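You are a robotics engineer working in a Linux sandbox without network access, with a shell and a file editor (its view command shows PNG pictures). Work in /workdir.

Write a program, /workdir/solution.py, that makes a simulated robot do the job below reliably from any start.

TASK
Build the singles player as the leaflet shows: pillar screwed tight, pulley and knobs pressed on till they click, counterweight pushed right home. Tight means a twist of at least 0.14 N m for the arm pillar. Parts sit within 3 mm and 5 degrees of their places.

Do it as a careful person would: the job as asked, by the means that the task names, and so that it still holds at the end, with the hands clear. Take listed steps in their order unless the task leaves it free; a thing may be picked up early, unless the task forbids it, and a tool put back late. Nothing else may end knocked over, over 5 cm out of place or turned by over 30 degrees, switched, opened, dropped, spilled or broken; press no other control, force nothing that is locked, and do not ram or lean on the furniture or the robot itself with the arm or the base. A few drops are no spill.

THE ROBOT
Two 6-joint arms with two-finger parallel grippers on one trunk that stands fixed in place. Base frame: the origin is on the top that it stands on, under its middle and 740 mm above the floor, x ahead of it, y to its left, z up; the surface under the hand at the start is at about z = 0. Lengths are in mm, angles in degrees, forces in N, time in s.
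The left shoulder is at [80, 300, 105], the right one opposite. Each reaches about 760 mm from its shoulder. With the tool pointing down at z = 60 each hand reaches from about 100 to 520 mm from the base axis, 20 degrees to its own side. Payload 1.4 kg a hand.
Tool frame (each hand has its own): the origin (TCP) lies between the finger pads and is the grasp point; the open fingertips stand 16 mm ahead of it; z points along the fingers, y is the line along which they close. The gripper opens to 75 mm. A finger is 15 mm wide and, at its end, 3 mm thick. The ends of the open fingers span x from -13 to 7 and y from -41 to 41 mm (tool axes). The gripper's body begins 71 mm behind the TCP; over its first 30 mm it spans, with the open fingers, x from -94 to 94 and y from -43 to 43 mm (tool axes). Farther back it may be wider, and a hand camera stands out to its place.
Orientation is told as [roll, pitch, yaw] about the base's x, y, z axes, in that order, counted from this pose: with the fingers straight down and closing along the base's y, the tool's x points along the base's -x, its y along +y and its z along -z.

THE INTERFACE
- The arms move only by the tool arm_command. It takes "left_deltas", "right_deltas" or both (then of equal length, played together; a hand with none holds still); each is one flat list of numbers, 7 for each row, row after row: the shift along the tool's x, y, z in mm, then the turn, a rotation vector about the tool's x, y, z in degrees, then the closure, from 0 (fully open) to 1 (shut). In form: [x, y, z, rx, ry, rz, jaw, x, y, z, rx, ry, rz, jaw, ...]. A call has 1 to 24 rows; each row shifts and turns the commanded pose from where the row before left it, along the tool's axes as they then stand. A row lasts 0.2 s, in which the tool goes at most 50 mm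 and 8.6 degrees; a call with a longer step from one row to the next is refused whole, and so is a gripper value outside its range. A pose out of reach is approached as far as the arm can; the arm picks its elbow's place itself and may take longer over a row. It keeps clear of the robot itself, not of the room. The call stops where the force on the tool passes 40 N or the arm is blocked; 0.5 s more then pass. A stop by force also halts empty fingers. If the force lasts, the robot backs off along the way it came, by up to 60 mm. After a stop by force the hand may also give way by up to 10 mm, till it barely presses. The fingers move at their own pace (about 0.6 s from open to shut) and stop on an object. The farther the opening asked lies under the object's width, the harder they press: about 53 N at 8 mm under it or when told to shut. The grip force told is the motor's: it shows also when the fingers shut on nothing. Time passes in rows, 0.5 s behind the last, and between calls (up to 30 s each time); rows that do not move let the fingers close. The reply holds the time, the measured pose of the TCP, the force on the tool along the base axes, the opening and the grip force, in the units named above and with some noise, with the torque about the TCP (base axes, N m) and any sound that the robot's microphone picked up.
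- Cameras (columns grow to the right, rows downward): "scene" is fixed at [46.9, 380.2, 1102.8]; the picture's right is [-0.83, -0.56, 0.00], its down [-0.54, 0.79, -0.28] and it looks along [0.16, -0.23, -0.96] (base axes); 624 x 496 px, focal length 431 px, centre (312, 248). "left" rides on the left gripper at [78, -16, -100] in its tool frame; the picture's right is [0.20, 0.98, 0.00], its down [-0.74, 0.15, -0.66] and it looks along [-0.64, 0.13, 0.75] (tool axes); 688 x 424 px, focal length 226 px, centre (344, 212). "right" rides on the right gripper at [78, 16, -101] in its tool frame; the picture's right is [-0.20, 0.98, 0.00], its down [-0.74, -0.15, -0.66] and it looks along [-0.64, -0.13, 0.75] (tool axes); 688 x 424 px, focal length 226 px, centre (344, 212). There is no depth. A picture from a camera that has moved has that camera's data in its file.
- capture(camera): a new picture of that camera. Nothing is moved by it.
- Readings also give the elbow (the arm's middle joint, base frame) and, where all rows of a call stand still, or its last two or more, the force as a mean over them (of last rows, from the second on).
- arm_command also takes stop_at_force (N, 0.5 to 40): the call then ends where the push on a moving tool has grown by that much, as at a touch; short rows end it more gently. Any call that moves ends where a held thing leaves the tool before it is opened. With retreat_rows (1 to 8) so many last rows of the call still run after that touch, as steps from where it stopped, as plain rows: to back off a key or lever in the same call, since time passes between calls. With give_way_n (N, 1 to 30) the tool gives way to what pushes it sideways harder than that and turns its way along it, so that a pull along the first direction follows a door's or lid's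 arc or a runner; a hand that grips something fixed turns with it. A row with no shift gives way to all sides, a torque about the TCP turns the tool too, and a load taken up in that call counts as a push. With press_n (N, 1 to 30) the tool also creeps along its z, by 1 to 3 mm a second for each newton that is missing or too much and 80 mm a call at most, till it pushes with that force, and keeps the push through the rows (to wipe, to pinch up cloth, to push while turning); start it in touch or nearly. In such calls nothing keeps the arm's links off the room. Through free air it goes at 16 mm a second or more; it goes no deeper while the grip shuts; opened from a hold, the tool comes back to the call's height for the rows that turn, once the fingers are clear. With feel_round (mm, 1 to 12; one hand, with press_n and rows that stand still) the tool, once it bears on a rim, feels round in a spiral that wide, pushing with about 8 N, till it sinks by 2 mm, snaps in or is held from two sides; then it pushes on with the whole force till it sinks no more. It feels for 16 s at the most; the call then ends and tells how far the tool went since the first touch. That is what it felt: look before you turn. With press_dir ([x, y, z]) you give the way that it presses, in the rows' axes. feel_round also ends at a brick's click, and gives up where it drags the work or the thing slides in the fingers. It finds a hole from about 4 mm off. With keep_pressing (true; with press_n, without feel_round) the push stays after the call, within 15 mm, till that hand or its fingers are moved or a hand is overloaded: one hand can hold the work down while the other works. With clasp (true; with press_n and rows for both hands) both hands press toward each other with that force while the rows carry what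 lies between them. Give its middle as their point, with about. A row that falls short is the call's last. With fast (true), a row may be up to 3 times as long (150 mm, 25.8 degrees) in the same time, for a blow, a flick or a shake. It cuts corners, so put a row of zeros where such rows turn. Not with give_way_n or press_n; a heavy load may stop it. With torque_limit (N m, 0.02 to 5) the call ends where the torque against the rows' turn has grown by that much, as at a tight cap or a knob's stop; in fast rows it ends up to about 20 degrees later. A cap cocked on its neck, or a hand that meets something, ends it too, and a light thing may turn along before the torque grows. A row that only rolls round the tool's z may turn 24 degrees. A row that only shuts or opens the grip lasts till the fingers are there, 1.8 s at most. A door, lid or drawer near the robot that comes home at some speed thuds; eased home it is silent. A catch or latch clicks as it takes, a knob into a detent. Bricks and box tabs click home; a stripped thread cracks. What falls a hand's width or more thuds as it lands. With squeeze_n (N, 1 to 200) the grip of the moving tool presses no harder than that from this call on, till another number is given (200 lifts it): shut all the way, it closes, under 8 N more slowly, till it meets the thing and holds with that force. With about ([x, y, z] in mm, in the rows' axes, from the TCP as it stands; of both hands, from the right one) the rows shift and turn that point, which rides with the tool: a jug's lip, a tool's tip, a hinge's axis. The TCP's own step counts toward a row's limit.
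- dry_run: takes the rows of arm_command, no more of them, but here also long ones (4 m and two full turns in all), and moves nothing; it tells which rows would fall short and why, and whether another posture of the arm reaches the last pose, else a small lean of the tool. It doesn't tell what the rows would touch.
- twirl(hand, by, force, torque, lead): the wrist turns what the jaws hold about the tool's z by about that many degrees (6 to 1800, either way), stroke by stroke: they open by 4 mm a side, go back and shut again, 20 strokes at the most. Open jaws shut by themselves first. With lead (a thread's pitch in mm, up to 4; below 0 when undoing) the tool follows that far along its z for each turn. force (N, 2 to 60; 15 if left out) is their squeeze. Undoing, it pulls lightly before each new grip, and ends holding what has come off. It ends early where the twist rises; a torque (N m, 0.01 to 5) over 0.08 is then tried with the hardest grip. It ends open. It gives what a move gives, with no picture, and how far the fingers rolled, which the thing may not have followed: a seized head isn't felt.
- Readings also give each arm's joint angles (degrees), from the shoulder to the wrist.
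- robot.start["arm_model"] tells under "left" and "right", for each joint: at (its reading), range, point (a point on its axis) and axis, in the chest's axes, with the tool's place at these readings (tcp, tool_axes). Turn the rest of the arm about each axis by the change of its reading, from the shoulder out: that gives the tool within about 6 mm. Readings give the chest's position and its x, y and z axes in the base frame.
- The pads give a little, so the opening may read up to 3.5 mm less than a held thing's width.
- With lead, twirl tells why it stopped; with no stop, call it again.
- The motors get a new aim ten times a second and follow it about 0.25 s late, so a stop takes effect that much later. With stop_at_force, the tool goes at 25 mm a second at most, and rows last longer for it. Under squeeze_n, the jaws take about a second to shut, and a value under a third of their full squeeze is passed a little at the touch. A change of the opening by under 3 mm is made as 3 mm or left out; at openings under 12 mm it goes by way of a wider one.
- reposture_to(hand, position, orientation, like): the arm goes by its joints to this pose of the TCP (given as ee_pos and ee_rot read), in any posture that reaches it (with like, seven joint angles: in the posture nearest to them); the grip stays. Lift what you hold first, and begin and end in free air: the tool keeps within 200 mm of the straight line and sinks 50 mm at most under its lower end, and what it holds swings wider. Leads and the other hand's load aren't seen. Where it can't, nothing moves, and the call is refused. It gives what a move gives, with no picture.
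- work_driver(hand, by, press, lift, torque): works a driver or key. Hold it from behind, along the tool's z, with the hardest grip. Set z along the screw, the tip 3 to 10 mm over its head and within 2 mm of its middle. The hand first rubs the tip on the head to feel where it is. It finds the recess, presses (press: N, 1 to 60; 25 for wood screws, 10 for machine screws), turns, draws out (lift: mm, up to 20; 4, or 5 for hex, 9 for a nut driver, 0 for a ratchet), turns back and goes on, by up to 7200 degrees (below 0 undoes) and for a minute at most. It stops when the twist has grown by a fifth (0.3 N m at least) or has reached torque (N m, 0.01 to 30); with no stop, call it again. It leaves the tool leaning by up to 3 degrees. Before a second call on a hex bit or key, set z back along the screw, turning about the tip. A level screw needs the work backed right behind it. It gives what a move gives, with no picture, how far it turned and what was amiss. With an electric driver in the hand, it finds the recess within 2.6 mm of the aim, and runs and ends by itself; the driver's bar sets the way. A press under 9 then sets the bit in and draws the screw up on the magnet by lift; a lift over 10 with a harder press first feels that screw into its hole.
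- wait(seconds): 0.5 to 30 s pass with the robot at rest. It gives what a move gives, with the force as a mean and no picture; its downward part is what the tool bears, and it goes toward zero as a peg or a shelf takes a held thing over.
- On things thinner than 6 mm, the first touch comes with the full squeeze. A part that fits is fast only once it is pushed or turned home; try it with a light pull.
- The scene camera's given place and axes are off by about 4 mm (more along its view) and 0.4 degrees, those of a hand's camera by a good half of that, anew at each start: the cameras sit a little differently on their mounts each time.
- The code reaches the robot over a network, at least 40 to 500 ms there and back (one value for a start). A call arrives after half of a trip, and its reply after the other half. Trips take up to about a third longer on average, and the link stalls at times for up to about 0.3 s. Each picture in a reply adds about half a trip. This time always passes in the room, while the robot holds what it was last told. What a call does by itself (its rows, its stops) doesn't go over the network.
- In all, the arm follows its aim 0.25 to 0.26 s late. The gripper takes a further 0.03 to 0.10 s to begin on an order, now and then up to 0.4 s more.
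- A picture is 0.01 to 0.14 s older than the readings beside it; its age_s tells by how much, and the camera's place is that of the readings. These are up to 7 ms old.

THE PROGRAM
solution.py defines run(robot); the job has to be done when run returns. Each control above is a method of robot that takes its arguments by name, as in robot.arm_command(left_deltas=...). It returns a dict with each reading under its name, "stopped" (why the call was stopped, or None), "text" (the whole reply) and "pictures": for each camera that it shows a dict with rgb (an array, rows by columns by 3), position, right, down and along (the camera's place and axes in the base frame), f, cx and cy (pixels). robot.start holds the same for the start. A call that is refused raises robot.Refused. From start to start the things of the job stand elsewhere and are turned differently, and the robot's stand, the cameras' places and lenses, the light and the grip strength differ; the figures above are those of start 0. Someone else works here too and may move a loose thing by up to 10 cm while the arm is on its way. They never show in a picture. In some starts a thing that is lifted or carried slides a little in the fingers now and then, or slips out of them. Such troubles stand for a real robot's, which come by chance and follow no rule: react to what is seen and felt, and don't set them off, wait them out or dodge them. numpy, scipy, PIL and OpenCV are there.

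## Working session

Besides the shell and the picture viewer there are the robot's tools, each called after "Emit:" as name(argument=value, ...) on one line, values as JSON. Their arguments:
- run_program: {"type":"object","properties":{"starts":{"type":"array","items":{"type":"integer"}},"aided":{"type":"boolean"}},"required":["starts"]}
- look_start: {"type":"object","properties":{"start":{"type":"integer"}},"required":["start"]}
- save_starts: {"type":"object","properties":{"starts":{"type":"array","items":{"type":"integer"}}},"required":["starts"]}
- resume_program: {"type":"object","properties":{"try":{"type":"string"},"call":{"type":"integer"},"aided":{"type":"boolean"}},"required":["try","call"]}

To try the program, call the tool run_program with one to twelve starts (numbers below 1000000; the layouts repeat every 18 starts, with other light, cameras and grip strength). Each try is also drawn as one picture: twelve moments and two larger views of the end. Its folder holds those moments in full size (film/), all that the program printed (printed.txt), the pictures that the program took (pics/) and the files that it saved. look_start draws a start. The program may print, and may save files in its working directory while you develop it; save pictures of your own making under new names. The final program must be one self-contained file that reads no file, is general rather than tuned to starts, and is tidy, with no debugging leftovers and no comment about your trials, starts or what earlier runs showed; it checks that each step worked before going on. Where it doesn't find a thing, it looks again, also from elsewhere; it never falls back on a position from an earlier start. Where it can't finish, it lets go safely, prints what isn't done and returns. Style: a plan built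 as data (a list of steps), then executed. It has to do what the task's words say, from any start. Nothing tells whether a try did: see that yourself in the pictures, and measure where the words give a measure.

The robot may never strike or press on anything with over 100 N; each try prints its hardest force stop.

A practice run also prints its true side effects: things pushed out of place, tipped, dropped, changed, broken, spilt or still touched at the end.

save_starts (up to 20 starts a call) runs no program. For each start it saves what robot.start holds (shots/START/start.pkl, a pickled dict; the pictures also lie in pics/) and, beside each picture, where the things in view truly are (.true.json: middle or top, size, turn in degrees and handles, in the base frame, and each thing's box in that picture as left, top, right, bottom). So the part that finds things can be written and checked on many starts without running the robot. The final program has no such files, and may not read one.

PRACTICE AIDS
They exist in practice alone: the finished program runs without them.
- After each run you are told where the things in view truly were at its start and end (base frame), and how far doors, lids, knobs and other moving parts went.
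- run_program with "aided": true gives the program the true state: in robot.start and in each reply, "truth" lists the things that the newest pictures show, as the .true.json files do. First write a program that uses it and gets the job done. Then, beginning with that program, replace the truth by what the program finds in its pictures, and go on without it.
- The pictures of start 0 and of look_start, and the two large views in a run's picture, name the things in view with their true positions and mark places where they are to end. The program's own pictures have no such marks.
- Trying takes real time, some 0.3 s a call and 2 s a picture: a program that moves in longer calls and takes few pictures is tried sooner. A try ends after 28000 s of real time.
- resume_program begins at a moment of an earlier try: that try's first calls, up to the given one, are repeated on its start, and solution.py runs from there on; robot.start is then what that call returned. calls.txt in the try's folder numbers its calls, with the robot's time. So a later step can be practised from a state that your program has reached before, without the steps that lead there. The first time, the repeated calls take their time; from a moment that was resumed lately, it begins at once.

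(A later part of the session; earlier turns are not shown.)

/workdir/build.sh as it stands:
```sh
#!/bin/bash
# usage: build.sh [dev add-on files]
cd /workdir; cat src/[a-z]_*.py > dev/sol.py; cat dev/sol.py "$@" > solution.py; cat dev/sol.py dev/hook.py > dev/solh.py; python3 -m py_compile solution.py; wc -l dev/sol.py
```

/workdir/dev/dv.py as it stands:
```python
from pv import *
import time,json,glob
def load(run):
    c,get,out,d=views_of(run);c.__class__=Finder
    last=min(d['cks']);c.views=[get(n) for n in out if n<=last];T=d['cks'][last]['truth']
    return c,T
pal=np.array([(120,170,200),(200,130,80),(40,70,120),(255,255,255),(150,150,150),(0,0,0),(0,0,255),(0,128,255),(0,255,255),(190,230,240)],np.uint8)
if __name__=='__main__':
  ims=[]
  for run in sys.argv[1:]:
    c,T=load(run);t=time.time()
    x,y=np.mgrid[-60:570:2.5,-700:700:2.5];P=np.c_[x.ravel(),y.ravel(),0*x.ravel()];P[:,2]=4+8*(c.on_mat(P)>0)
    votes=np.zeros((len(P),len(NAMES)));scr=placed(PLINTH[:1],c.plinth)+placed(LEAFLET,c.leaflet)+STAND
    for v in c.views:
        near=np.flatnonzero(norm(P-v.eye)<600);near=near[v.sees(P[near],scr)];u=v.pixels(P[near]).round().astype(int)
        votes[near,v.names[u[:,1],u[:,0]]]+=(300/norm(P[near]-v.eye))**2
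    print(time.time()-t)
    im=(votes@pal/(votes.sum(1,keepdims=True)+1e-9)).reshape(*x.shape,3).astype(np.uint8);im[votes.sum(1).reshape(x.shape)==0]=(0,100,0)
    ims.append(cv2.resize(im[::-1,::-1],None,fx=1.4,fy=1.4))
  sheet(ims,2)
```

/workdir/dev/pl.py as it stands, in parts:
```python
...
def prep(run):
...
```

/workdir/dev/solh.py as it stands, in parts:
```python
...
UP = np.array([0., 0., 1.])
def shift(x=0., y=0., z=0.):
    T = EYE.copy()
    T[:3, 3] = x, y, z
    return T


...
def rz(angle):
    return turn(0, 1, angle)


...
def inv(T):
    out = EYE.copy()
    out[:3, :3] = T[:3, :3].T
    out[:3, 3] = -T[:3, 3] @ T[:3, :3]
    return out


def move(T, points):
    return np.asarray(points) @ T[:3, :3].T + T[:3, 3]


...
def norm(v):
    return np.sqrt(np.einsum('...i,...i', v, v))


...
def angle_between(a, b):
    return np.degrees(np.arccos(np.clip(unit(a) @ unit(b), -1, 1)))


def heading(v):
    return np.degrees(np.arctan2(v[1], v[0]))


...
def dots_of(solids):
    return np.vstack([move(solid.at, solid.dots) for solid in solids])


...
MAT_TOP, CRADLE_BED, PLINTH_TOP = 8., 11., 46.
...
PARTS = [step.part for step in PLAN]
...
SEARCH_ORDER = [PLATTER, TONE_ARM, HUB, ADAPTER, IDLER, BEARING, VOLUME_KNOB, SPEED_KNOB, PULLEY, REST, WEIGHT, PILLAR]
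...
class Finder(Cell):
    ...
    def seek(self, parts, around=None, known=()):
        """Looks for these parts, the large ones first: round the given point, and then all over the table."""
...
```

```bash
cd /workdir; cat dev/hook.py dev/log.py dev/opt.py dev/ed.py dev/pl.py dev/why.py dev/s9.py
```

```text
# ======== development hook
import pickle as _pk, time as _time
np.set_printoptions(suppress=True, precision=2, linewidth=200)
_LOG = []
def say(*a, end='\n', **k):
    t = ' '.join(map(str, a)) + end; _LOG.append(t)
    if ECHO: print(t, end='')
    else: open('log.txt', 'a').write(t)
ECHO = not __import__('os').path.exists('solution.py') or __name__ in ('solution', 'solh', '__main__')
class Spy:
    def __init__(s, robot):
        s.r = robot; s.start = robot.start; s.Refused = robot.Refused; s.log = []; s.cks = {}; s.n0 = 0; s.truth = {}; s.last = robot.start; s.t0 = _time.time()
        s.note(robot.start)
    @property
    def n(s): return s.n0 + len(s.log)
    def checkpoint(s, c):
        arms = [{k: copy.deepcopy(v) for k, v in a.__dict__.items() if k not in ("robot", "camera_body", "camera")} | dict(blues=[np.vstack(a.camera.samples)[::30]] * 12) for a in c.arms]
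        s.cks[s.n] = dict(arms=arms, mat=c.mat, plinth=c.plinth, leaflet=c.leaflet, loose={p.name: X for p, X in c.loose.items()}, built=len(c.built), truth=copy.deepcopy(s.truth))
        say(f'== checkpoint {s.n}: built {len(c.built)}')
    def restore(s, folder, n, cls):
        ck = _pk.load(open(folder + '/data.pkl', 'rb'))['cks'][n]; s.n0 = n
        c = cls.__new__(cls); st = s.start; s.start = _pk.load(open('/workdir/shots/0/start.pkl', 'rb')); c.__init__(s); s.start = st
        for a, d in zip(c.arms, ck['arms']): a.__dict__.update(d); a.camera.samples = d['blues']
        c.mat, c.plinth, c.leaflet, c.built = ck['mat'], ck['plinth'], ck['leaflet'], PLAN[:ck['built']]
        c.loose = {p: ck['loose'][p.name] for p in PARTS if p.name in ck['loose']}; s.truth = ck['truth']
        if 't' not in s.last: s.last = dict(t=0)
        return c
    def note(s, r):
        for t in r.get('truth') or []: s.truth[t['name']] = t
    def __getattr__(s, name):
        def call(**k):
            r = getattr(s.r, name)(**k); s.note(r)
            if 't' in r: s.last = r
            s.log.append((name, k, {a: b for a, b in r.items() if a != 'pictures'}, {c: {a: b for a, b in p.items() if a != 'rgb'} for c, p in r.get('pictures', {}).items()}))
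            extra = [l for l in r['text'].split('\n') if not re.match(r'(t:|left_|right_|chest|left joints|right joints|stops so far)', l)]
            if r['stopped']: extra.append('STOPPED ' + r['stopped'][:90])
            if extra and name not in ('capture', 'dry_run'): say(f'   [{s.n}]', name, *[f'{a}={b}' for a, b in k.items() if 'deltas' not in a and a != 'press_dir'], ':', ' | '.join(extra))
            return r
        return call
    def save(s, **more):
        _pk.dump(dict(log=s.log, cks=s.cks, n0=s.n0, start={a: b for a, b in s.start.items() if a != 'pictures'}, **more), open('data.pkl', 'wb'))
        print('calls', len(s.log), 'pictures', sum(l[0] == 'capture' for l in s.log), 'wall', round(_time.time() - s.t0), 'cpu', round(_time.process_time()), 'sim', s.last['t'])
def true_pose(part, t, cell):
    c = np.array(t['centre'], float); R = rz(t['yaw'])
    if t['tilt'] > 60: R = R @ (rx(-90) if part is WEIGHT else ry(-90))
    elif t['tilt'] > 3:
        g = np.array([cell.on_mat(c + d) - cell.on_mat(c - d) for d in np.eye(3)[:2]]); R = rz(heading(g)) @ ry(-t['tilt'])
    P = dots_of(part.solids)
    return shift(*c) @ R @ shift(*-(P.min(0) + P.max(0)) / 2)
def true_fix(c, T):
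    t = T['walnut plinth']; c.plinth = shift(*t['centre'][:2], PLINTH_TOP) @ rz(t['yaw'])
    t = T['counterweight']; t = T.get('blue work mat', dict(centre=[t['centre'][0], t['centre'][1] + 275])); c.mat = shift(*t['centre'][:2], MAT_TOP)
    t = T.get('singles player leaflet', dict(centre=[t['centre'][0] + 280, t['centre'][1]], yaw=-90)); c.leaflet = shift(*t['centre'][:2]) @ rz(t['yaw'] + 90) @ shift(-96)
class Replay:
    """Gives back the replies of an earlier try."""
    class Refused(Exception): pass
    def __init__(s, folder, n=0):
        import glob
        d = _pk.load(open(folder + '/data.pkl', 'rb')); s.log = d['log']; s.i = n - d['n0']; s.folder = folder
        files = sorted(glob.glob(folder + '/pics/*.png'), key=lambda f: int(f.split('/')[-1].split('_')[0]))
        s.start = dict(d['start'], pictures={})
        for f in files:
            if f.split('/')[-1].startswith('000_'):
                import json; s.start['pictures'][f.split('_')[-1][:-4]] = dict({k: np.array(v) for k, v in json.load(open(f[:-3] + 'json')).items()}, rgb=cv2.imread(f)[..., ::-1].copy())
        shots = [i for i, l in enumerate(s.log) if l[0] == 'capture']
        s.files = dict(zip(shots, files[len(files) - len(shots):]))
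    def __getattr__(s, name):
        def call(**k):
            if s.i >= len(s.log): raise SystemExit('end of log')
            n, _, r, pics = s.log[s.i]
            if n != name: raise SystemExit(f'diverged at {s.i}: {name} for {n}')
            r = dict(r, pictures={c: dict(p, rgb=cv2.imread(s.files[s.i])[..., ::-1].copy()) for c, p in pics.items()}); s.i += 1
            return r
        return call


def _r(x, n=1): return np.round(np.asarray(x, float), n) + 0
def _true(c, part, extra=False):
    T = c.robot.truth; t = T.get(part.name)
    if not t or 'walnut plinth' not in T: return ''
    p = T['walnut plinth']; P = shift(*p['centre'][:2], PLINTH_TOP) @ rz(p['yaw'])
    seat = P @ _SEATS[part.name]; D = dots_of(part.solids)
    rel = np.array(t['centre']) - move(seat, (D.min(0) + D.max(0)) / 2)
    return f" TRUE {t['centre'] if norm(rel) > 70 else 'rel' + str(_r(rel @ seat[:3, :3]))} yaw {t['yaw']} tilt {t['tilt']}" + (f" plinth {p['centre'][:2]} {p['yaw']}" if extra else '')
_SEATS = {s.part.name: s.seat for s in PLAN}
def _line(c, what, *a): say(f'[{c.robot.n} t{c.robot.last["t"]:.0f}] {what}', *a)
def _wrap(cls, name):
    def deco(after):
        f = getattr(cls, name)
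        def g(self, *a, **k):
            r = f(self, *a, **k); after(self, r, *a, **k); return r
        setattr(cls, name, g)
    return deco
_M = []; _T = []
_fit = fit
_F = []
def fit(*a, **k):
    r = _fit(*a, **k); _F.append(r); del _F[:-12]; return r
@_wrap(Finder, 'rated')
def _(c, r, views, part, seen, screens): _M.append((r, seen.support))
_study0 = Finder.study
def _study(c, view, part):
    X = c.loose[part]; _M.clear()
    try: _study0(c, view, part)
    finally: _line(c, 'study', part.name.split()[-1], 'merit', _r(max(_M), 2), 'change', _r(offset(part, c.loose[part], X)) if part in c.loose else 'GONE', 'at', _r(part.middle(c.loose.get(part, X)), 0), round(angle_between(c.loose.get(part, X)[:3, 2], UP)), _true(c, part))
Finder.study = _study
@_wrap(Finder, 'find')
def _(c, r, part, views, chart): _line(c, 'find', part.name, len(views), _r(r.merit, 2), *([_r(part.middle(r.pose), 0), round(angle_between(r.pose[:3, 2], UP))] if r.merit else []), _true(c, part))
@_wrap(Builder, 'inspect')
def _(c, r, view, part, screens=()):
    T = c.held.arm.tool(view.q); _line(c, '  held', 'sup', _r(r.support, 2), r.count, 'slid', _r(untwist(inv(T) @ r.pose @ c.taken.grip)), _true(c, part) if screens else '')
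_seat0 = Builder.sight_seat
def _seat(c, view, step, screens):
    P = c.plinth; _F.clear(); r = None
    try: r = _seat0(c, view, step, screens); return r
    finally: _line(c, '  seat', 'sup', _r([f.support for f in _F], 2), _r(untwist(inv(P @ step.seat) @ r)) if r is not None else 'GONE')
Builder.sight_seat = _seat
_check0 = Builder.check
def _check(c, step, arm):
    _M.clear(); r = None
    try: r = _check0(c, step, arm); return r
    finally: _line(c, 'check', step.part.name.split()[-1], 'merit', _r(max(_M or [0]), 2), _r(offset(step.part, *r)) if r else 'GONE', 'fast', c.fast, _true(c, step.part, True))
Builder.check = _check
@_wrap(Builder, 'grasp')
def _(c, r, part, hold): _line(c, 'grasp', hold.arm.name, 'lean', round(angle_between(-hold.tool[:3, 2], UP)), 'width', _r(hold.arm.width - hold.width), 'miss', _r(untwist(inv(hold.tool) @ hold.arm.tool())))
@_wrap(Arm, 'push')
def _(a, r, goal, way, most, beyond=1.5): say(f'    [{a.robot.n}] push', most, 'short', _r(r), 'miss', _r(untwist(inv(goal) @ a.tool())), 'f', _r(a.force, 0), 'SNAP' * a.snapped)
@_wrap(Arm, 'creep')
def _(a, r, goal, way, until):
    m = (a.tool() - goal)[:3, 3]; s = -m @ way; say(f'    [{a.robot.n}] creep', until, r, 'short', _r(s), 'lateral', _r((m + s * way) @ goal[:3, :3]), 'rot', _r(untwist(inv(goal) @ a.tool())[3:]))
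@_wrap(Builder, 'enter')
def _(c, r, step, goal, way): _line(c, 'enter', _r(r), 'of', step.travel)
@_wrap(Builder, 'stroke')
def _(c, r, hold, seat, span, squeeze, torque, pace): _line(c, 'stroke', span, squeeze, torque, '->', r[0], r[1], *([c.look(hold.arm) and _true(c, PILLAR, True)] if LOOKS and squeeze > 50 else []))
@_wrap(Builder, 'squeeze')
def _(c, r, step): _line(c, 'squeezed', c.fast)
@_wrap(Arm, 'grip')
def _(a, r, width, **k):
    if k.get('squeeze_n') == 45: say('    width', a.width)
@_wrap(Planner, 'next_carry')
def _(p, r, X): _line(p.cell, 'plan', p.part.name, r[0].arm.name, 'final' if r[2] else 'to ' + str(_r(r[1].pose[:3, 3], 0)), 'cost', _r([r[0].cost, r[1].cost]), 'q', _r(r[0].arm.solve(r[0].tool), 0), _r(r[0].arm.solve(r[1].tool), 0))
_recover0 = Builder.recover
def _recover(c, step, trouble):
    _line(c, 'TROUBLE', step.part.name, trouble); _T.append(1); len(_T) < 7 and print('T', c.robot.n, step.part.name.split()[-1], trouble); return _recover0(c, step, trouble)
Builder.recover = _recover
_carry0 = Builder.carry_out
def _carry(c, step):
    c.robot.checkpoint(c); return _carry0(c, step)
Builder.carry_out = _carry
_prepare0 = Builder.prepare
def _prepare(c):
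    if RESUME:
        d = c.robot.restore(*RESUME, Builder); c.__dict__.update(d.__dict__); PLAN[:] = PLAN[len(c.built):]; return
    _prepare0(c); T = c.robot.truth
    if 'walnut plinth' in T:
        p = T['walnut plinth']; G = c.plinth @ inv(shift(*p['centre'][:2], PLINTH_TOP) @ rz(p['yaw']))
        say('gauge', untwist(inv(c.plinth) @ G @ c.plinth), *[_r(a.errors) for a in c.arms])
    if STEPS: PLAN[:] = [PLAN[i] for i in STEPS]
Builder.prepare = _prepare
STEPS = RESUME = None
LOOKS = True
_run = run
def run(robot):
    spy = Spy(robot)
    try: _run(spy)
    finally:
        if not isinstance(robot, Replay): spy.save()
STEPS = [6,7,8,9,10,11]
def sub(f,a,b):
    s=open(f).read()
    assert s.count(a)==1,(f,a,s.count(a))
    open(f,'w').write(s.replace(a,b))
A,B,C,D,E,F,G,H=['/workdir/src/'+n+'.py' for n in 'a_geom b_kit c_sight d_arm e_cell f_find g_plan h_job'.split()]
L='/workdir/dev/log.py'
from pv import *
import pickle,glob,time
pal=np.array([(120,170,200),(200,130,80),(40,70,120),(255,255,255),(150,150,150),(0,0,0),(0,0,255),(0,128,255),(0,255,255),(190,230,240)],np.uint8)
def prep(run):
    d=pickle.load(open(f'/workdir/dev/prep/{run}.pkl','rb'))
    class F: start=pickle.load(open('/workdir/shots/0/start.pkl','rb'));Refused=Exception
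    c=Builder(F);c.plinth,c.mat,c.leaflet=d['plinth'],d['mat'],d['leaflet']
    for a,(e,m) in zip(c.arms,d['arms']): a.errors,a.mount=e,m
    for r in d['views']:
        arm=c.arms[r['arm']=='right']
        v=View(dict(rgb=r['rgb'],position=[0,0,0],right=[1,0,0],down=[0,1,0],along=[0,0,1],f=r['f'],cx=r['centre'][0]+.5,cy=r['centre'][1]+.5));v.T=arm.frames(r['q'])[-1]@arm.rated_mount;v.names=arm.camera.colour_names(v)
        hand,links=c.other(arm).body(PARKED);v.beside=[]
        for s,at in zip(hand+links,r['beside']): s=copy.copy(s);s.at=at;s.centre=move(at,s.middle);v.beside.append(s)
        v.arm,v.q,v.width=arm,r['q'],r['width'];arm.aim_view(v);c.views.append(v)
    return c,d['truth']
if __name__=='__main__':
    c,T=prep(sys.argv[1]);ims=[]
    for k in map(int,sys.argv[2:]):
        v=c.views[k];ims+=[v.rgb[...,::-1],pal[v.names]]
    print([v.arm.name[0] for v in c.views],[a.camera.mat_tone(0,0) for a in c.arms])
    sheet(ims,2)
from pv import *
def cell(run,n=None):
    f='/workdir/runs/'+run;d=_pk_load(f) if 0 else __import__('pickle').load(open(f+'/data.pkl','rb'))
    class F:
        start=__import__('pickle').load(open('/workdir/shots/0/start.pkl','rb'))
        class Refused(Exception): pass
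        def dry_run(**k): raise F.Refused
    spy=Spy(F);c=spy.restore(f,n or max(d['cks']),Builder);return c,d
if __name__=='__main__':
  for run in sys.argv[1:]:
    c,d=cell(run);st=PLAN[len(c.built)];P=Planner(c,st);X=c.loose[st.part]
    print(run,st.part.name,'seatings',len(P.seatings()),'takings',len(P.takings(X)),X[:3,3],angle_between(X[:3,2],UP),'dry runs',sum(l[0]=='dry_run' for l in d['log']))
from s6 import *
def world(s):
    c=Builder(Fake(s));T=truth(s);true_fix(c,T)
    for p in PARTS:
        if p.name in T:
            X=true_pose(p,T[p.name],c);c.loose[p]=X if 3<T[p.name]['tilt']<60 or p is WEIGHT else c.laid(p,X,p.middle(X))
    return c
def lean(h): T=h.tool;return int(round(np.degrees(np.arcsin(T[2,0]))))
if __name__=='__main__':
  for s in map(int,sys.argv[1:]):
    c=world(s);out=[];t=time.time()
    for st in PLAN:
        o=st.part.name.split()[-1][:5]+':'
        if st.part in c.loose:
          for n in range(4):
            try: a,b,fin=Planner(c,st).next_carry(c.loose[st.part])
            except Trouble as e: o+='!!'+str(e);break
            o+=f'{a.arm.name[0].upper()}{lean(a)}/{lean(b)}'+('' if fin else f'@{b.pose[0,3]:.0f},{b.pose[1,3]:.0f}>')
            if fin:break
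            X=b.pose;c.loose[st.part]=c.laid(st.part,untilted(squared(st.part,X) if X[2,2]<.7 else X),st.part.middle(X))
          try:
            if st.how=='squeeze': h=Planner(c,st).pinch(c.plinth@st.seat@shift(z=19));o+=f'+{h.arm.name[0]}{lean(h)}'
            if st.how=='screw': h=Planner(c,st).strokes();o+=f'+{h[0].arm.name[0]}{lean(h[0])}x{len(h)}'
          except Trouble as e: o+='!!'+str(e)
          del c.loose[st.part]
        c.built.append(st);out.append(o)
    print(s,*out,round(time.time()-t))
```

```bash
cd /workdir; ls runs | tail -12; ls runs/020_start36 runs/020_start36/film; cat dev/pv.py dev/dt.py dev/s6.py dev/why2.py; tail -30 runs/020_start36/log.txt
```

```text
017_start35
018_start3
019_start3
020_start36
020_start37
020_start38
020_start40
020_start41
020_start42
020_start43
020_start44
020_start45
runs/020_start36:
calls.txt
data.pkl
film
film.png
log.txt
pics
printed.txt
solution.py

runs/020_start36/film:
00_0s.png
01_40s.png
02_87s.png
03_152s.png
04_221s.png
05_313s.png
06_446s.png
07_616s.png
08_844s.png
09_1005s.png
10_1179s.png
11_1317s.png
import sys;sys.path.insert(0,'/workdir/dev')
from solh import *
def views_of(folder):
    """{call: view with the calibrated pose}, truth after each call"""
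    f='/workdir/runs/'+folder;R=Replay(f,_pk_load(f)['n0']);d=_pk_load(f)
    class F: start=__import__('pickle').load(open('/workdir/shots/0/start.pkl','rb'));Refused=Exception
    spy=Spy(F);c=spy.restore(f,min(d['cks']),Cell);T=dict(spy.truth);out={}
    for i,(n,k,r,p) in enumerate(d['log']):
        for t in r.get('truth') or []: T[t['name']]=t
        if 't' in r:
            for a in c.arms: a.take(r)
        if n=='capture' and k['camera']!='scene':
            arm=c.arms[k['camera']=='right'];out[i+1+d['n0']]=(arm,arm.q,arm.width,R.files[i],p[k['camera']],dict(T),c.other(arm).q)
    def get(n):
        arm,q,w,file,p,T,q2=out[n];rgb=cv2.imread(file)[...,::-1].copy();v=View(dict(p,rgb=rgb));v.names=arm.camera.colour_names(v);v.arm,v.q,v.width,v.truth=arm,q,w,T;v.beside=sum(c.other(arm).body(q2),[]);arm.aim_view(v);return v
    return c,get,out,d
def _pk_load(f): return __import__('pickle').load(open(f+'/data.pkl','rb'))
def tile(v,solids,centre,half=45,sc=5,draw=True):
    u=v.pixels(centre[None])[0].round().astype(int);o=u-half
    im=cv2.resize(np.pad(v.rgb[...,::-1],((200,200),(200,200),(0,0)))[o[1]+200:o[1]+200+2*half,o[0]+200:o[0]+200+2*half],None,fx=sc,fy=sc,interpolation=cv2.INTER_CUBIC)
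    if draw:
        P=np.vstack([s.edges(v.eye)[0] for s in solids]);P=P[v.sees(P,(),solids)]
        for x,y in (v.pixels(P)-o+.5)*sc-.5: cv2.circle(im,(int(round(x)),int(round(y))),1,(0,255,0),-1)
    return im
def sheet(ims,n=4):
    h=max(i.shape[0] for i in ims);w=max(i.shape[1] for i in ims)
    ims=[np.pad(i,((0,h-i.shape[0]),(0,w-i.shape[1]),(0,0))) for i in ims];ims+=[0*ims[0]]*(-len(ims)%n)
    cv2.imwrite('/workdir/dev/v.png',np.vstack([np.hstack(ims[i:i+n]) for i in range(0,len(ims),n)]))
def seat_of(v,c,part):
    f=fit([v],PLINTH,c.plinth,(5,5,4,1,1,1.5));return f.pose@PLAN[PARTS.index(part)].seat
from dv import *
def judge(part,X,t,c):
    P=dots_of(part.solids);m=move(X,(P.min(0)+P.max(0))/2);tilt=angle_between(X[:3,2],UP)
    if part.two_faced: tilt=min(tilt,180-tilt)
    e=norm(m-t['centre']);dy=0
    if part.folds: dy=(heading(X[:,0])-t['yaw']+180/part.folds)%(360/part.folds)-180/part.folds
    return e,tilt-t['tilt'],dy
if __name__=='__main__':
  for run in sys.argv[1:]:
    c,T=load(run);t=time.time();R={};c.loose={};c.survey=lambda *a:[];o=[]
    p=T['walnut plinth'];G=shift(*p['centre'][:2],PLINTH_TOP)@rz(p['yaw'])@inv(c.plinth)
    f0=c.find
    def find(p,*a): r=f0(p,*a);R.setdefault(p,r);return r
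    c.find=find
    try: c.seek(PARTS,known=c.views)
    except Exception as e: o.append(repr(e))
    for p in SEARCH_ORDER:
        if p not in c.loose or p.name not in T: o.append(p.name.split()[-1]+' NONE');continue
        e,dt,dy=judge(p,G@R[p].pose,T[p.name],c)
        bad=e>8 or abs(dt)>8 or abs(dy)>4
        o.append(f"{p.name.split()[-1][:4]} {R[p][0]*100:.0f}"+(f' !e{e:.0f} t{dt:.0f} y{dy:.0f}!' if bad else ''))
    print(run[-2:],*o,round(time.time()-t),flush=True)
from s5 import *
import time
class Fake:
    def __init__(s,n): s.start=pickle.load(open(f'shots/{n}/start.pkl','rb'))
    class Refused(Exception): pass
    def capture(s,camera): return s.start
    def dry_run(s,**k): raise s.Refused
if __name__=='__main__':
  for s in range(18):
    t=time.time();c=Cell(Fake(s));v=c.overview();T=truth(s)
    c.mat = c.find_flat([v], MAT, ['table'], MAT_TOP, (25, 70, 4), (0,));c.mat = fit([v], MAT, c.mat, FLAT, rounds=FINE).pose;c.find_plinth([v]);c.find_leaflet([v])
    o=[]
    for n,X,a in (('blue work mat', c.mat,90), ('walnut plinth', c.plinth,0), ('singles player leaflet', c.leaflet@shift(96),90)):
        if n in T:o+=[np.r_[X[:2,3]-T[n]['centre'][:2],(heading(X[:,0])-a-T[n]['yaw']+180)%360-180].round(0)]
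    print(s,*o,round(time.time()-t,1))
  t=time.time();print(np.array(c.calibration_postures(c.arms[0],7)),time.time()-t);print(np.array(c.calibration_postures(c.arms[1],7)))
from s9 import *
import collections
def diag(P,hold,way=UP,reach=HOVER):
    arm, own = hold.arm, Obstacles(placed(P.part.solids, hold.pose));m=np.full(6,99.)
    for back in (0, reach, reach / 2):
        q = arm.solve(shift(*way * back) @ hold.tool, 1.5)
        if q is None: return None
        hand, links = arm.body(q, hold.width + SLACK);O=P.obstacles[arm]
        m=np.minimum(m,[O.room(hand[:2],20,-99),own.room(hand,20,-99),O.room(hand[2:],20,-99),O.room(links[1:],20,-99),Obstacles(links[:2]).room(hand,50,-99),99])
    return m[:5]
def listing(c,st,X,n=12):
    P=Planner(c,st);X=squared(st.part,X);out=[]
    for side in st.part.sides or np.arange(0,360,15):
        for lean,G in P.bites.items():
            grip=rz(side)@G;T=X@grip
            if T[2,2]>-STEEPEST or abs(T[2,1])>.6: continue
            for arm in c.arms:
                if np.isfinite(P.awkwardness(arm,T)):
                    m=diag(P,Hold(arm,X,grip,st.part.width(side),0))
                    if m is not None: out.append(((m-(1,2,5,8,6)).min(),arm.name,side,lean,m.round(1),arm.solve(T).round(0),T[2,1].round(2)))
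    out.sort(key=lambda o:-o[0]);print(st.part.name,len(out))
    for o in out[:n]: print('  ',round(o[0],1),*o[1:])
if __name__=='__main__':
    c=world(3)
    listing(c,PLAN[0],c.loose[BEARING]);print(len(Planner(c,PLAN[0]).seatings()));del c.loose[BEARING],c.loose[HUB]
    listing(c,PLAN[2],c.loose[PULLEY]);print(c.loose[PULLEY])
[504 t840]   seat sup [0.78] [-0.4  1.6  1.   0.   0.1 -0.2]
    [509] creep 16.2 True short 15.7 lateral [ 0.6  0.  -0.6] rot [-0.2 -0.8  0.2]
[510 t844]   held sup 0.68 99 slid [-0.6 -0.4  1.2  0.   0.   0. ]  TRUE rel[-1.4  3.  15.8] yaw -88.0 tilt 33
[510 t844]   seat sup [0.79] [-0.1  1.4  0.4 -0.1  0.1 -0.2]
    [516] creep 9.2 False short 10.8 lateral [-0.9 -1.   0.2] rot [ 3.9 -7.6 -0.3]
   [518] arm_command press_n=8 feel_round=9 : the right tool went since the first touch: [1.0, 2.2, 0.0]
    [521] push 4 short 10.6 miss [-7.4 -4.2 -8.3  0.5 -0.9 -0.2] f [-1. -3.  4.] 
[521 t872] enter 10.6 of 11.7
[524 t874]   held sup 0.79 74 slid [-11.2  -1.1   6.9  -1.4  24.3   0.3]  TRUE rel[-2.4  7.  19.8] yaw -91.0 tilt 1
[524 t874]   seat sup [0.82] [-1.   0.1 -0.2  0.   0.   0.1]
    [528] creep 16.2 True short 15.3 lateral [ 0.4  0.8 -0.3] rot [ 0.  -0.2  0. ]
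[529 t879]   held sup 0.71 75 slid [-9.1 -1.1  5.9 -2.3 32.9  1.8]  TRUE rel[ 8.6 -4.  14.8] yaw -90.0 tilt 25
[529 t879]   seat sup [0.77] [-0.5  1.4  0.4  0.   0.1 -0.3]
    [536] creep 9.2 True short 9.8 lateral [ 0.3 -0.5 -0.3] rot [-0.2  2.3 -0.1]
    [538] push 4 short 6.2 miss [-4.2  0.  -4.1 -0.3 -0.6  0.2] f [ 1. -2. 10.] 
   [540] arm_command press_n=8 feel_round=9 : the right tool went since the first touch: [-1.0, -4.0, -3.9]
    [542] push 4 short 4.1 miss [-1.   0.1 -5.  -0.5 -1.4 -0.2] f [-1. -6.  2.] 
[542 t907] enter 4.1 of 11.7
    [545] push 12 short 3.8 miss [ 0.9  1.4 -4.2 -0.3 -0.7  0. ] f [ 0. -6. 14.] 
[549 t915]   seat sup [0.81] [-0.6  1.7  0.8  0.   0.1 -0.1]
[549 t915] check rest merit [0.27 0.31] GONE fast False  TRUE [340.0, -6.0, 14.0] yaw 133.0 tilt 90 plinth [341.0, 161.0] -90.0
[549 t915] TROUBLE arm rest the arm rest is not in its place
[565 t958] find arm rest 5 0.79 [344.  -3.  14.] 90  TRUE [340.0, -6.0, 14.0] yaw 133.0 tilt 90
[1339 t958] TROUBLE arm rest there is no way to bring the arm rest to its seat
[1355 t1055] find arm rest 5 0.75 [345.  -4.  14.] 90  TRUE [340.0, -6.0, 14.0] yaw 133.0 tilt 90
[2129 t1055] TROUBLE arm rest there is no way to bring the arm rest to its seat
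[2141 t1142] find arm rest 4 0.68 [345.  -5.  14.] 90  TRUE [340.0, -6.0, 14.0] yaw 133.0 tilt 90
[2915 t1142] TROUBLE arm rest there is no way to bring the arm rest to its seat
[2933 t1252] find arm rest 5 0.78 [345.  -4.  14.] 90  TRUE [340.0, -6.0, 14.0] yaw 133.0 tilt 90
[3707 t1252] TROUBLE arm rest there is no way to bring the arm rest to its seat
```

View /workdir/start0/pics/000_scene.png

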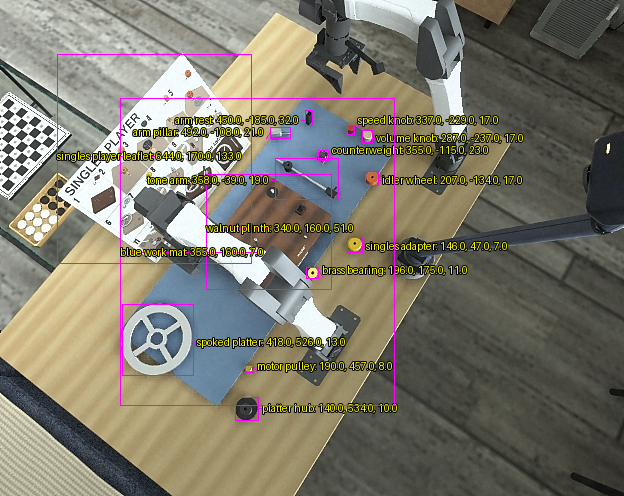

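```bash
cd /workdir; cat > dev/dt3.py <<'EOF'
from pl import *
def judge(part,X,t,c):
    P=dots_of(part.solids);m=move(X,(P.min(0)+P.max(0))/2);tilt=angle_between(X[:3,2],UP)
    if part.two_faced: tilt=min(tilt,180-tilt)
    e=norm(m-t['centre']);dy=0
    if part.folds: dy=(heading(X[:,0])-t['yaw']+180/part.folds)%(360/part.folds)-180/part.folds
    return e,tilt-t['tilt'],dy
if __name__=='__main__':
  for run in sys.argv[1:]:
    c,T=prep(run);t=time.time();R={};c.loose={};c.survey=lambda *a:[];o=[]
    p=T['walnut plinth'];G=shift(*p['centre'][:2],PLINTH_TOP)@rz(p['yaw'])@inv(c.plinth)
    f0=c.find
    def find(p,*a): r=f0(p,*a);R.setdefault(p,r);return r
    c.find=find
    try: c.seek(PARTS,known=c.views)
    except Exception as e: o.append(repr(e))
    for p in SEARCH_ORDER:
        if p not in c.loose or p.name not in T: o.append(p.name.split()[-1]+' NONE');continue
        e,dt,dy=judge(p,G@R[p].pose,T[p.name],c)
        bad=e>8 or abs(dt)>8 or abs(dy)>4
        o.append(f"{p.name.split()[-1][:4]} {R[p][0]*100:.0f}"+(f' !e{e:.0f} t{dt:.0f} y{dy:.0f}!' if bad else ''))
    print(run[-2:],*o,round(time.time()-t),flush=True)
EOF
./build.sh dev/hook.py dev/log.py; cp dev/solh.py /tmp/solh_a.py; cd dev; (OMP_NUM_THREADS=1 OPENBLAS_NUM_THREADS=1 python3 dt3.py 020_start45 020_start36 020_start37 020_start38 020_start40 020_start41 020_start42 020_start43 020_start44 017_start27 017_start28 017_start29 017_start30 017_start31 017_start32 017_start33 017_start34 017_start35 > /tmp/dt3.txt 2>&1 &) ; sleep 100; cat /tmp/dt3.txt
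```

```text
2020 dev/sol.py
45 plat 89 arm 87 hub 83 adap 87 whee 92 bear 88 knob 90 knob 92 pull 87 rest 72 coun 79 pill 86 23
36 plat 83 arm 84 hub 72 adap 91 whee 90 bear 82 knob 92 knob 92 pull 86 rest 87 coun 73 pill 79 9
37 plat 88 arm 84 hub 85 adap 89 whee 90 bear 81 knob 90 knob 90 pull 84 rest 85 coun 78 pill 84 10
38 plat 83 arm 76 hub 69 adap 81 whee 88 bear 84 knob 90 knob 84 pull 82 rest 72 coun 71 pill 69 36
```

```bash
cd /workdir; for s in 36 37 38 40 41 42 43 44 45; do echo == $s; grep -E "checkpoint|TROUBLE" runs/020_start$s/log.txt | awk '/checkpoint/{printf "%s:%s ", $5,$3; next} {print ""; printf "   %s ", $0}' | head -8 | cut -c1-220; echo; done
```

```text
== 36
0:84: 1:149: 2:182: 3:215: 4:247: 5:270: 6:340: 7:450: 
   [549 t915] TROUBLE arm rest the arm rest is not in its place 
   [1339 t958] TROUBLE arm rest there is no way to bring the arm rest to its seat 
   [2129 t1055] TROUBLE arm rest there is no way to bring the arm rest to its seat 
   [2915 t1142] TROUBLE arm rest there is no way to bring the arm rest to its seat 
   [3707 t1252] TROUBLE arm rest there is no way to bring the arm rest to its seat 

== 37
0:80: 1:140: 2:170: 3:200: 4:238: 5:263: 6:292: 
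   [441 t540] TROUBLE arm pillar the fingers have come down on something 7:563: 
   [837 t1154] TROUBLE arm rest the arm rest does not go on 
   [847 t1164] TROUBLE arm rest the arm rest is not where it was 
   [858 t1192] TROUBLE arm rest no hand can get at the arm rest 
   [1310 t1224] TROUBLE arm rest there is no way to bring the arm rest to its seat 
   [1677 t1362] TROUBLE arm rest no hand can get at the arm rest 
   [1692 t1401] TROUBLE arm rest no hand can get at the arm rest 

== 38
0:84: 1:171: 2:244: 3:276: 4:308: 5:334: 6:386: 7:766: 8:834: 9:993: 
   [1022 t1652] TROUBLE counterweight no hand has room to push the counterweight home 
   [1024 t1655] TROUBLE counterweight no hand has room to push the counterweight home 
   [1026 t1658] TROUBLE counterweight no hand has room to push the counterweight home 
   [1028 t1660] TROUBLE counterweight no hand has room to push the counterweight home 

== 40
0:78: 1:159: 
   [177 t354] TROUBLE platter hub the left arm was stopped 2:253: 3:283: 4:312: 5:335: 6:383: 
   [802 t796] TROUBLE arm pillar the arm pillar is not where it was 
   [934 t1084] TROUBLE arm pillar the arm pillar is not where it was 
   [1060 t1214] TROUBLE arm pillar the plinth is not where it was 7:1186: 8:1212: 
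   [1344 t1799] TROUBLE tone arm the tone arm does not go on 
   [1356 t1816] TROUBLE tone arm the tone arm is not where it was 
   [1519 t2356] TROUBLE tone arm the tone arm is nowhere to be seen 

== 41
0:88: 1:133: 2:212: 3:250: 4:290: 5:316: 6:356: 7:471: 8:509: 
   [626 t1078] TROUBLE tone arm the tone arm does not go on 
   [750 t1307] TROUBLE tone arm the tone arm does not go on 9:849: 
   [880 t1498] TROUBLE counterweight no hand has room to push the counterweight home 
   [882 t1499] TROUBLE counterweight no hand has room to push the counterweight home 
   [884 t1501] TROUBLE counterweight no hand has room to push the counterweight home 
   [886 t1503] TROUBLE counterweight no hand has room to push the counterweight home 

== 42
0:83: 1:131: 
   [147 t326] TROUBLE platter hub the left arm was stopped 2:197: 3:238: 4:278: 5:299: 6:337: 7:540: 
   [839 t1225] TROUBLE arm rest the arm rest does not go on 
   [853 t1238] TROUBLE arm rest the arm rest is not where it was 
   [904 t1370] TROUBLE arm rest no hand can get at the arm rest 
   [2219 t1402] TROUBLE arm rest there is no way to bring the arm rest to its seat 
   [2721 t1650] TROUBLE arm rest no hand can get at the arm rest 
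   [2737 t1696] TROUBLE arm rest no hand can get at the arm rest 

== 43
0:83: 1:139: 2:168: 3:237: 4:274: 5:293: 6:340: 7:451: 8:480: 
   [599 t1026] TROUBLE tone arm the tone arm does not go on 
   [737 t1264] TROUBLE tone arm the tone arm does not go on 
   [868 t1495] TROUBLE tone arm the tone arm does not go on 
   [997 t1725] TROUBLE tone arm the tone arm does not go on 

== 44
0:83: 1:146: 2:201: 3:238: 4:290: 
   [301 t498] TROUBLE spoked platter the right arm was stopped on its way 
   [467 t1012] TROUBLE spoked platter the spoked platter is nowhere to be seen 
   [634 t1571] TROUBLE spoked platter the spoked platter is nowhere to be seen 
   [799 t2092] TROUBLE spoked platter the spoked platter is nowhere to be seen 
   [958 t2597] TROUBLE spoked platter the spoked platter is nowhere to be seen 

== 45
0:122: 1:178: 2:217: 3:261: 4:315: 5:344: 6:381: 
   [396 t718] TROUBLE arm pillar the right arm cannot reach there 
   [410 t736] TROUBLE arm pillar the arm pillar is not where it was 
   [423 t770] TROUBLE arm pillar the arm pillar is not where it was 
   [436 t805] TROUBLE arm pillar the arm pillar is not where it was 
   [449 t847] TROUBLE arm pillar the arm pillar is not where it was 
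```

```bash
cd /workdir; cat dev/dq.py dev/r4.py dev/r5.py; cat /tmp/dt3.txt; sed -n '/built 7/,/enter/p' runs/020_start36/log.txt | cut -c1-200;  sed -n '/built 7/,/enter/p' runs/020_start37/log.txt | cut -c1-200
```

```text
"""close pictures of a part straight from the logs, with the camera placed by the plinth"""
from pv import *
import pickle,os
KEYS={'rest':REST,'arm':TONE_ARM,'counterweight':WEIGHT}
def gather(run,part):
    f=f'/workdir/dev/ds/q_{run}_{part.name.split()[-1]}.pkl'
    c,get,out,d=views_of(run);k=PARTS.index(part);rows=[];built=-1;step=PLAN[k]
    seen=set()
    for l in open(f'/workdir/runs/{run}/log.txt'):
        m=re.match(r'== checkpoint \d+: built (\d+)',l)
        if m: built=int(m[1])
        m=re.match(r'\[(\d+) t\d+\] +(study|held|check)',l)
        if m and built==k and int(m[1]) in out and int(m[1]) not in seen:
            n=int(m[1]);seen.add(n);rows.append((n,m[2] if m[2]!='held' or 'TRUE' not in l else 'both'))
    R=[]
    for n,kind in rows:
        v=get(n);T=v.truth;t=T.get(part.name);p=T['walnut plinth']
        if not t: continue
        ck=d['cks'][max(x for x in d['cks'] if x<=n)];P=ck['plinth']
        TP=shift(*p['centre'][:2],PLINTH_TOP)@rz(p['yaw'])
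        asm=[s for st in PLAN[:k] for s in placed(st.part.solids,st.seat)]
        f=fit([v],PLINTH+asm,P,(5,5,4,1,1,1.5),P@shift(*step.seat[:3,3]))
        G=f.pose@inv(TP) if kind in('both','check') else P@inv(TP)
        R.append(dict(run=run,n=n,kind=kind,view=v,t=t,G=G,plinth=G@TP,seat=G@TP@step.seat,sup=f.support,asm=placed(asm,G@TP),tool=v.arm.tool(v.q),P=part,TP=TP))
    return R
def true_of(r,mid):
    t=r['t'];R=rz(t['yaw'])
    if r['P'] is WEIGHT and t['tilt']>60: R=R@rx(-90)
    return r['G']@shift(*t['centre'])@R@shift(*-np.array(mid))
def dataset(part,runs):
    return [r for run in runs for r in gather(run,part)]
from r3 import *
def ev(name,x,S):
    part,make,x0,mid,runs=M[name];so=make(*x);E=[];C=[];W=[]
    for r in S:
        v=r['view'];T=r['tool'];fx=unit(T[:3,0]*(1,1,0));fy=np.cross(UP,fx)
        if r['kind']=='both':
            f=fit([v],so,r['X'],(6,2,6,.1,.1,.1),T,screens=r['scr']);e=(f.pose-r['X'])[:3,3];E.append((e@fx,e@fy,e[2],f.support))
            g=fit([v],so,r['X'],(6,1.5,6,2,8,2),T,screens=r['scr'],swell=.005);W.append((*untwist(inv(T)@g.pose@inv(r['X'])@T)[3:],g.support-f.support))
        else:
            f=fit([v],so,r['X'],(.8,.8,4,1,1,3),r['X'],screens=r['scr'],swell=.01);C.append((*untwist(inv(r['X'])@f.pose)[:3],f.support))
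    print(name,x,'\n   held',np.mean(E,0),np.std(E,0),'swing',np.mean(W,0),np.std(W,0),'\n   check',np.mean(C,0),np.std(C,0))
if __name__=='__main__':
  name=sys.argv[1];S=samples(name)
  for x in eval(sys.argv[2]): ev(name,x,S)
from r3 import *
S=samples('rest');so=rest(7.8,5.7,48,5.6,39.2,0);ims=[]
for r in S:
    v=r['view'];T=r['tool'];fx=unit(T[:3,0]*(1,1,0));fy=np.cross(UP,fx)
    if r['kind']=='both':
        o=[]
        for sp,rounds,sw in (((6,2,6,.1,.1,.1),COARSE,1e-4),((6,2,6,.1,.1,.1),FINE,1e-4),((2.5,1,2.5,.1,.1,.1),FINE,.012)):
            f=fit([v],so,r['X'],sp,T,screens=r['scr'],rounds=rounds,swell=sw);e=(f.pose-r['X'])[:3,3];o+=[np.round((e@fx,e@fy,e[2],f.support),1)]
        print(r['run'][-2:],r['n'],*o,round(np.degrees(np.arcsin(T[2,0]))))
        f=fit([v],so,r['X'],(6,2,6,.1,.1,.1),T,screens=r['scr'])
        if abs(o[0][0])>3 and len(ims)<8: ims.append(tile(v,placed(so,f.pose),move(r['X'],(0,0,20)),half=55,sc=4))
    else:
        f=fit([v],so,r['X'],(.8,.8,4,1,1,3),r['X'],screens=r['scr'],swell=.01);print('   check',r['run'][-2:],r['n'],untwist(inv(r['X'])@f.pose).round(1),round(f.support,2))
sheet(ims)
45 plat 89 arm 87 hub 83 adap 87 whee 92 bear 88 knob 90 knob 92 pull 87 rest 72 coun 79 pill 86 23
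36 plat 83 arm 84 hub 72 adap 91 whee 90 bear 82 knob 92 knob 92 pull 86 rest 87 coun 73 pill 79 9
37 plat 88 arm 84 hub 85 adap 89 whee 90 bear 81 knob 90 knob 90 pull 84 rest 85 coun 78 pill 84 10
38 plat 83 arm 76 hub 69 adap 81 whee 88 bear 84 knob 90 knob 84 pull 82 rest 72 coun 71 pill 69 36
40 plat 79 arm 85 hub 77 adap 85 whee 87 bear 83 knob 92 knob 94 pull 80 rest 88 coun 81 pill 75 14
41 plat 86 arm 86 hub 83 adap 88 whee 91 bear 91 knob 90 knob 93 pull 82 rest 80 coun 82 pill 81 9
== checkpoint 450: built 7
[450 t748] plan arm rest right final cost [0.1 0.1] q [ 17.  31.  82.  64.  78. -74.] [ 56.  34.  67.  66.  83. -33.]
[455 t762] study rest merit [0.84 0.75] change [ 1.9 -0.7  0.   0.   0.  -2.7] at [ 452. -183.   28.] 0  TRUE [450.0, -185.0, 32.0] yaw -90.0 tilt 0
[460 t767] grasp right lean 15 width -0.6 miss [ 0.1  0.1  0.5 -0.1  0.7  0.1]
[462 t769]   held sup 0.76 81 slid [-6.7 -0.3  0.8 -0.4 16.1  0.3] 
[464 t772]   held sup 0.65 91 slid [-4.3  0.1 -2.7 -0.4 13.4  0.2]  TRUE rel[-3.4 -1.  25.8] yaw -90.0 tilt 1
[464 t772]   seat sup [0.82] [-0.2 -0.2 -0.3  0.   0.   0. ]
    [469] creep 16.2 False short 20.0 lateral [-0.2  0.5  0.1] rot [ 0.2  0.4 -0.2]
[470 t777]   held sup 0.71 88 slid [-4.2  0.1 -3.  -0.2 13.4  0.7]  TRUE rel[-0.4 -1.  15.8] yaw -89.0 tilt 14
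[470 t777]   seat sup [0.79] [ 0.2  1.   0.3 -0.1  0.2 -0.1]
    [476] creep 9.2 False short 18.6 lateral [0.  0.4 0. ] rot [ 0.6  0.8 -0.4]
   [478] arm_command press_n=8 feel_round=9 : the right tool went since the first touch: [0.8, 1.5, 0.3]
    [481] push 4 short 14.0 miss [ -7.2  -0.1 -11.2   0.   -0.1   0.2] f [ 2.  2. 11.] 
[481 t804] enter 14.0 of 11.7
== checkpoint 563: built 7
[563 t750] plan arm rest left final cost [0.4 0.2] q [ 40.  53.  46.  58.  65. -44.] [ 10.  12. 103.  35.  98.  19.]
[566 t758] study rest merit [0.8  0.71] change [-1.9  0.3  0.   0.   0.  -0.8] at [450. -89.  28.] 0  TRUE [450.0, -85.0, 32.0] yaw -90.0 tilt 0
[569 t762] grasp left lean 30 width -0.6 miss [-0.1 -1.3  0.6  0.2  0.2 -0.1]
[571 t763]   held sup 0.71 92 slid [-1.1  0.9 -0.7  0.   0.   0. ] 
[573 t769]   held sup 0.67 94 slid [-0.5  0.7 -0.7  0.   0.   0. ]  TRUE rel[-2.6 -0.5 24.8] yaw 10.0 tilt 1
[573 t769]   seat sup [0.74] [-0.2  1.9  0.5  0.1 -0.3  0.2]
    [578] creep 16.2 True short 16.5 lateral [ 0.2  0.1 -0.1] rot [-0.5 -0.3 -0.7]
[579 t773]   held sup 0.68 95 slid [-1.2  1.1 -0.3  0.   0.   0. ]  TRUE rel[-2.4  0.5 17.8] yaw 11.0 tilt 1
[579 t773]   seat sup [0.71] [-0.8  0.5  0.   0.1 -0.1  0. ]
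    [587] creep 9.2 True short 9.6 lateral [-0.6 -0.6  0.3] rot [0.1 0.7 0. ]
    [590] push 4 short -1.2 miss [-0.9  1.1  2.4  0.  -0.5  0. ] f [ 2. -1.  8.] 
[590 t784] enter -1.2 of 11.7
```

```bash
cd /workdir; cat dev/r3.py; ls dev/ds | head -30; ls runs
```

```text
from dq import *
import itertools
def block(low,high,**more): return Solid(list(itertools.product(*zip(low,high))),**more)
def extruded(outline,y):
    return [*(line for side in (y,-y) for line in loop([(x,side,z) for x,z in outline])),*(((x,y,z),(x,-y,z)) for x,z in outline)]
def rest(a,b,h,s,f,z0):
    U=[(-a,z0),(a,z0),(a,h),(s,h),(s,f),(-s,f),(-s,h),(-a,h)]
    return [block((-a,-b,z0),(a,b,f),lines=extruded(U,b),colour='black'),block((-a,-b,f),(-s,b,h),colour='black'),block((s,-b,f),(a,b,h),colour='black')]
def arm(r,h,b,rt,zt,rs,end,c,rc):
    A=shift(0,0,zt)@rx(-90)
    return [Lathe([(r,0),(r,h-c),(r-c,h)],[(b,h)],colour='black') if c>.15 else rod(r,0,h,marks=[(b,h)],colour='black'),rod(rt,-124.8,-8,at=A,colour='grey'),rod(rc,10,15.6,at=A,colour='black'),rod(rs,15.6,end,at=A,colour='grey'),*TONE_ARM.solids[4:]]
def weight(r,l,b,c):
    return [Lathe([(r-c,0),(r,c),(r,l-c),(r-c,l)],[(b,0),(b,l)],colour='black') if c>.15 else rod(r,0,l,marks=[(b,0),(b,l)],colour='black')]
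M={'rest':(REST,rest,[8,5.9,48,5.6,39.4,0],(0,0,24),(36,37,38,40,41,42,43)),
   'arm':(TONE_ARM,arm,[11.4,22,3.4,4.25,12,3.7,41.3,0,6.5],(6.1-1.05,-57.3,11),(38,40,41,43)),
   'weight':(WEIGHT,weight,[12,18.3,5.6,0],(0,0,9.15),(38,41))}
def samples(name):
    part,make,x0,mid,runs=M[name];D=dataset(part,['020_start%d'%s for s in runs]);S=[]
    for r in D:
        if r['kind'] not in ('both','check') or r['sup']<.6 or r['t']['tilt']%90>1: continue
        X=true_of(r,mid);rel=untwist(inv(r['seat'])@lined_up(part,r['seat'],X)) if 0 else offset(part,X,r['seat'])
        seated=r['kind']=='check' and abs(rel[2])<1.2
        if seated: X=r['seat']
        r['X'],r['sp'],r['scr'],r['seated']=X,((.25,.25,.1,.4,.4,.7) if seated else (.6,.6,.35,.8,.8,.7)),placed(PLINTH,r['plinth'])[:1]+r['asm']+placed(PLINTH[-1:],r['plinth'])*(part is REST),seated
        S.append(r)
    return S
if __name__=='__main__':
  name=sys.argv[1];part,make,x0,mid,runs=M[name];S=samples(name)
  A=[r for r in S if r['kind']=='check'];B=[r for r in S if r['kind']=='both'];S=A[::1+len(A)//8]+B[::1+len(B)//12];print(len(A),len(B),len(S))
  def cost(x):
    so=make(*x);return -np.mean([fit([r['view']],so,r['X'],r['sp'],shift(*r['X'][:3,3]),(1,.7,.5),r['scr']).support for r in S])
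  x=np.array(x0,float);best=c0=cost(x)
  for step in (.4,.2,.2,.1):
    for k in range(len(x)):
        for s in (step,-step):
            while True:
                y=x.copy();y[k]+=s
                try: c=cost(y)
                except Exception: break
                if c<best-3e-4: x,best=y,c
                else: break
    print(name,x0,'->',x.round(2),round(-c0,3),round(-best,3),flush=True)
002_start1
003_start0
004_start0
005_start0
006_start0
007_start16
008_start0
008_start2
008_start6
009_start6
010_start1
010_start2
011_start1
011_start2
012_start1
012_start2
013_start2
014_start1
014_start2
015_start18
015_start19
015_start20
015_start21
015_start22
015_start23
015_start24
015_start25
015_start26
016_start18
016_start20
016_start23
016_start25
017_start27
017_start28
017_start29
017_start30
017_start31
017_start32
017_start33
017_start34
017_start35
018_start3
019_start3
020_start36
020_start37
020_start38
020_start40
020_start41
020_start42
020_start43
020_start44
020_start45
```

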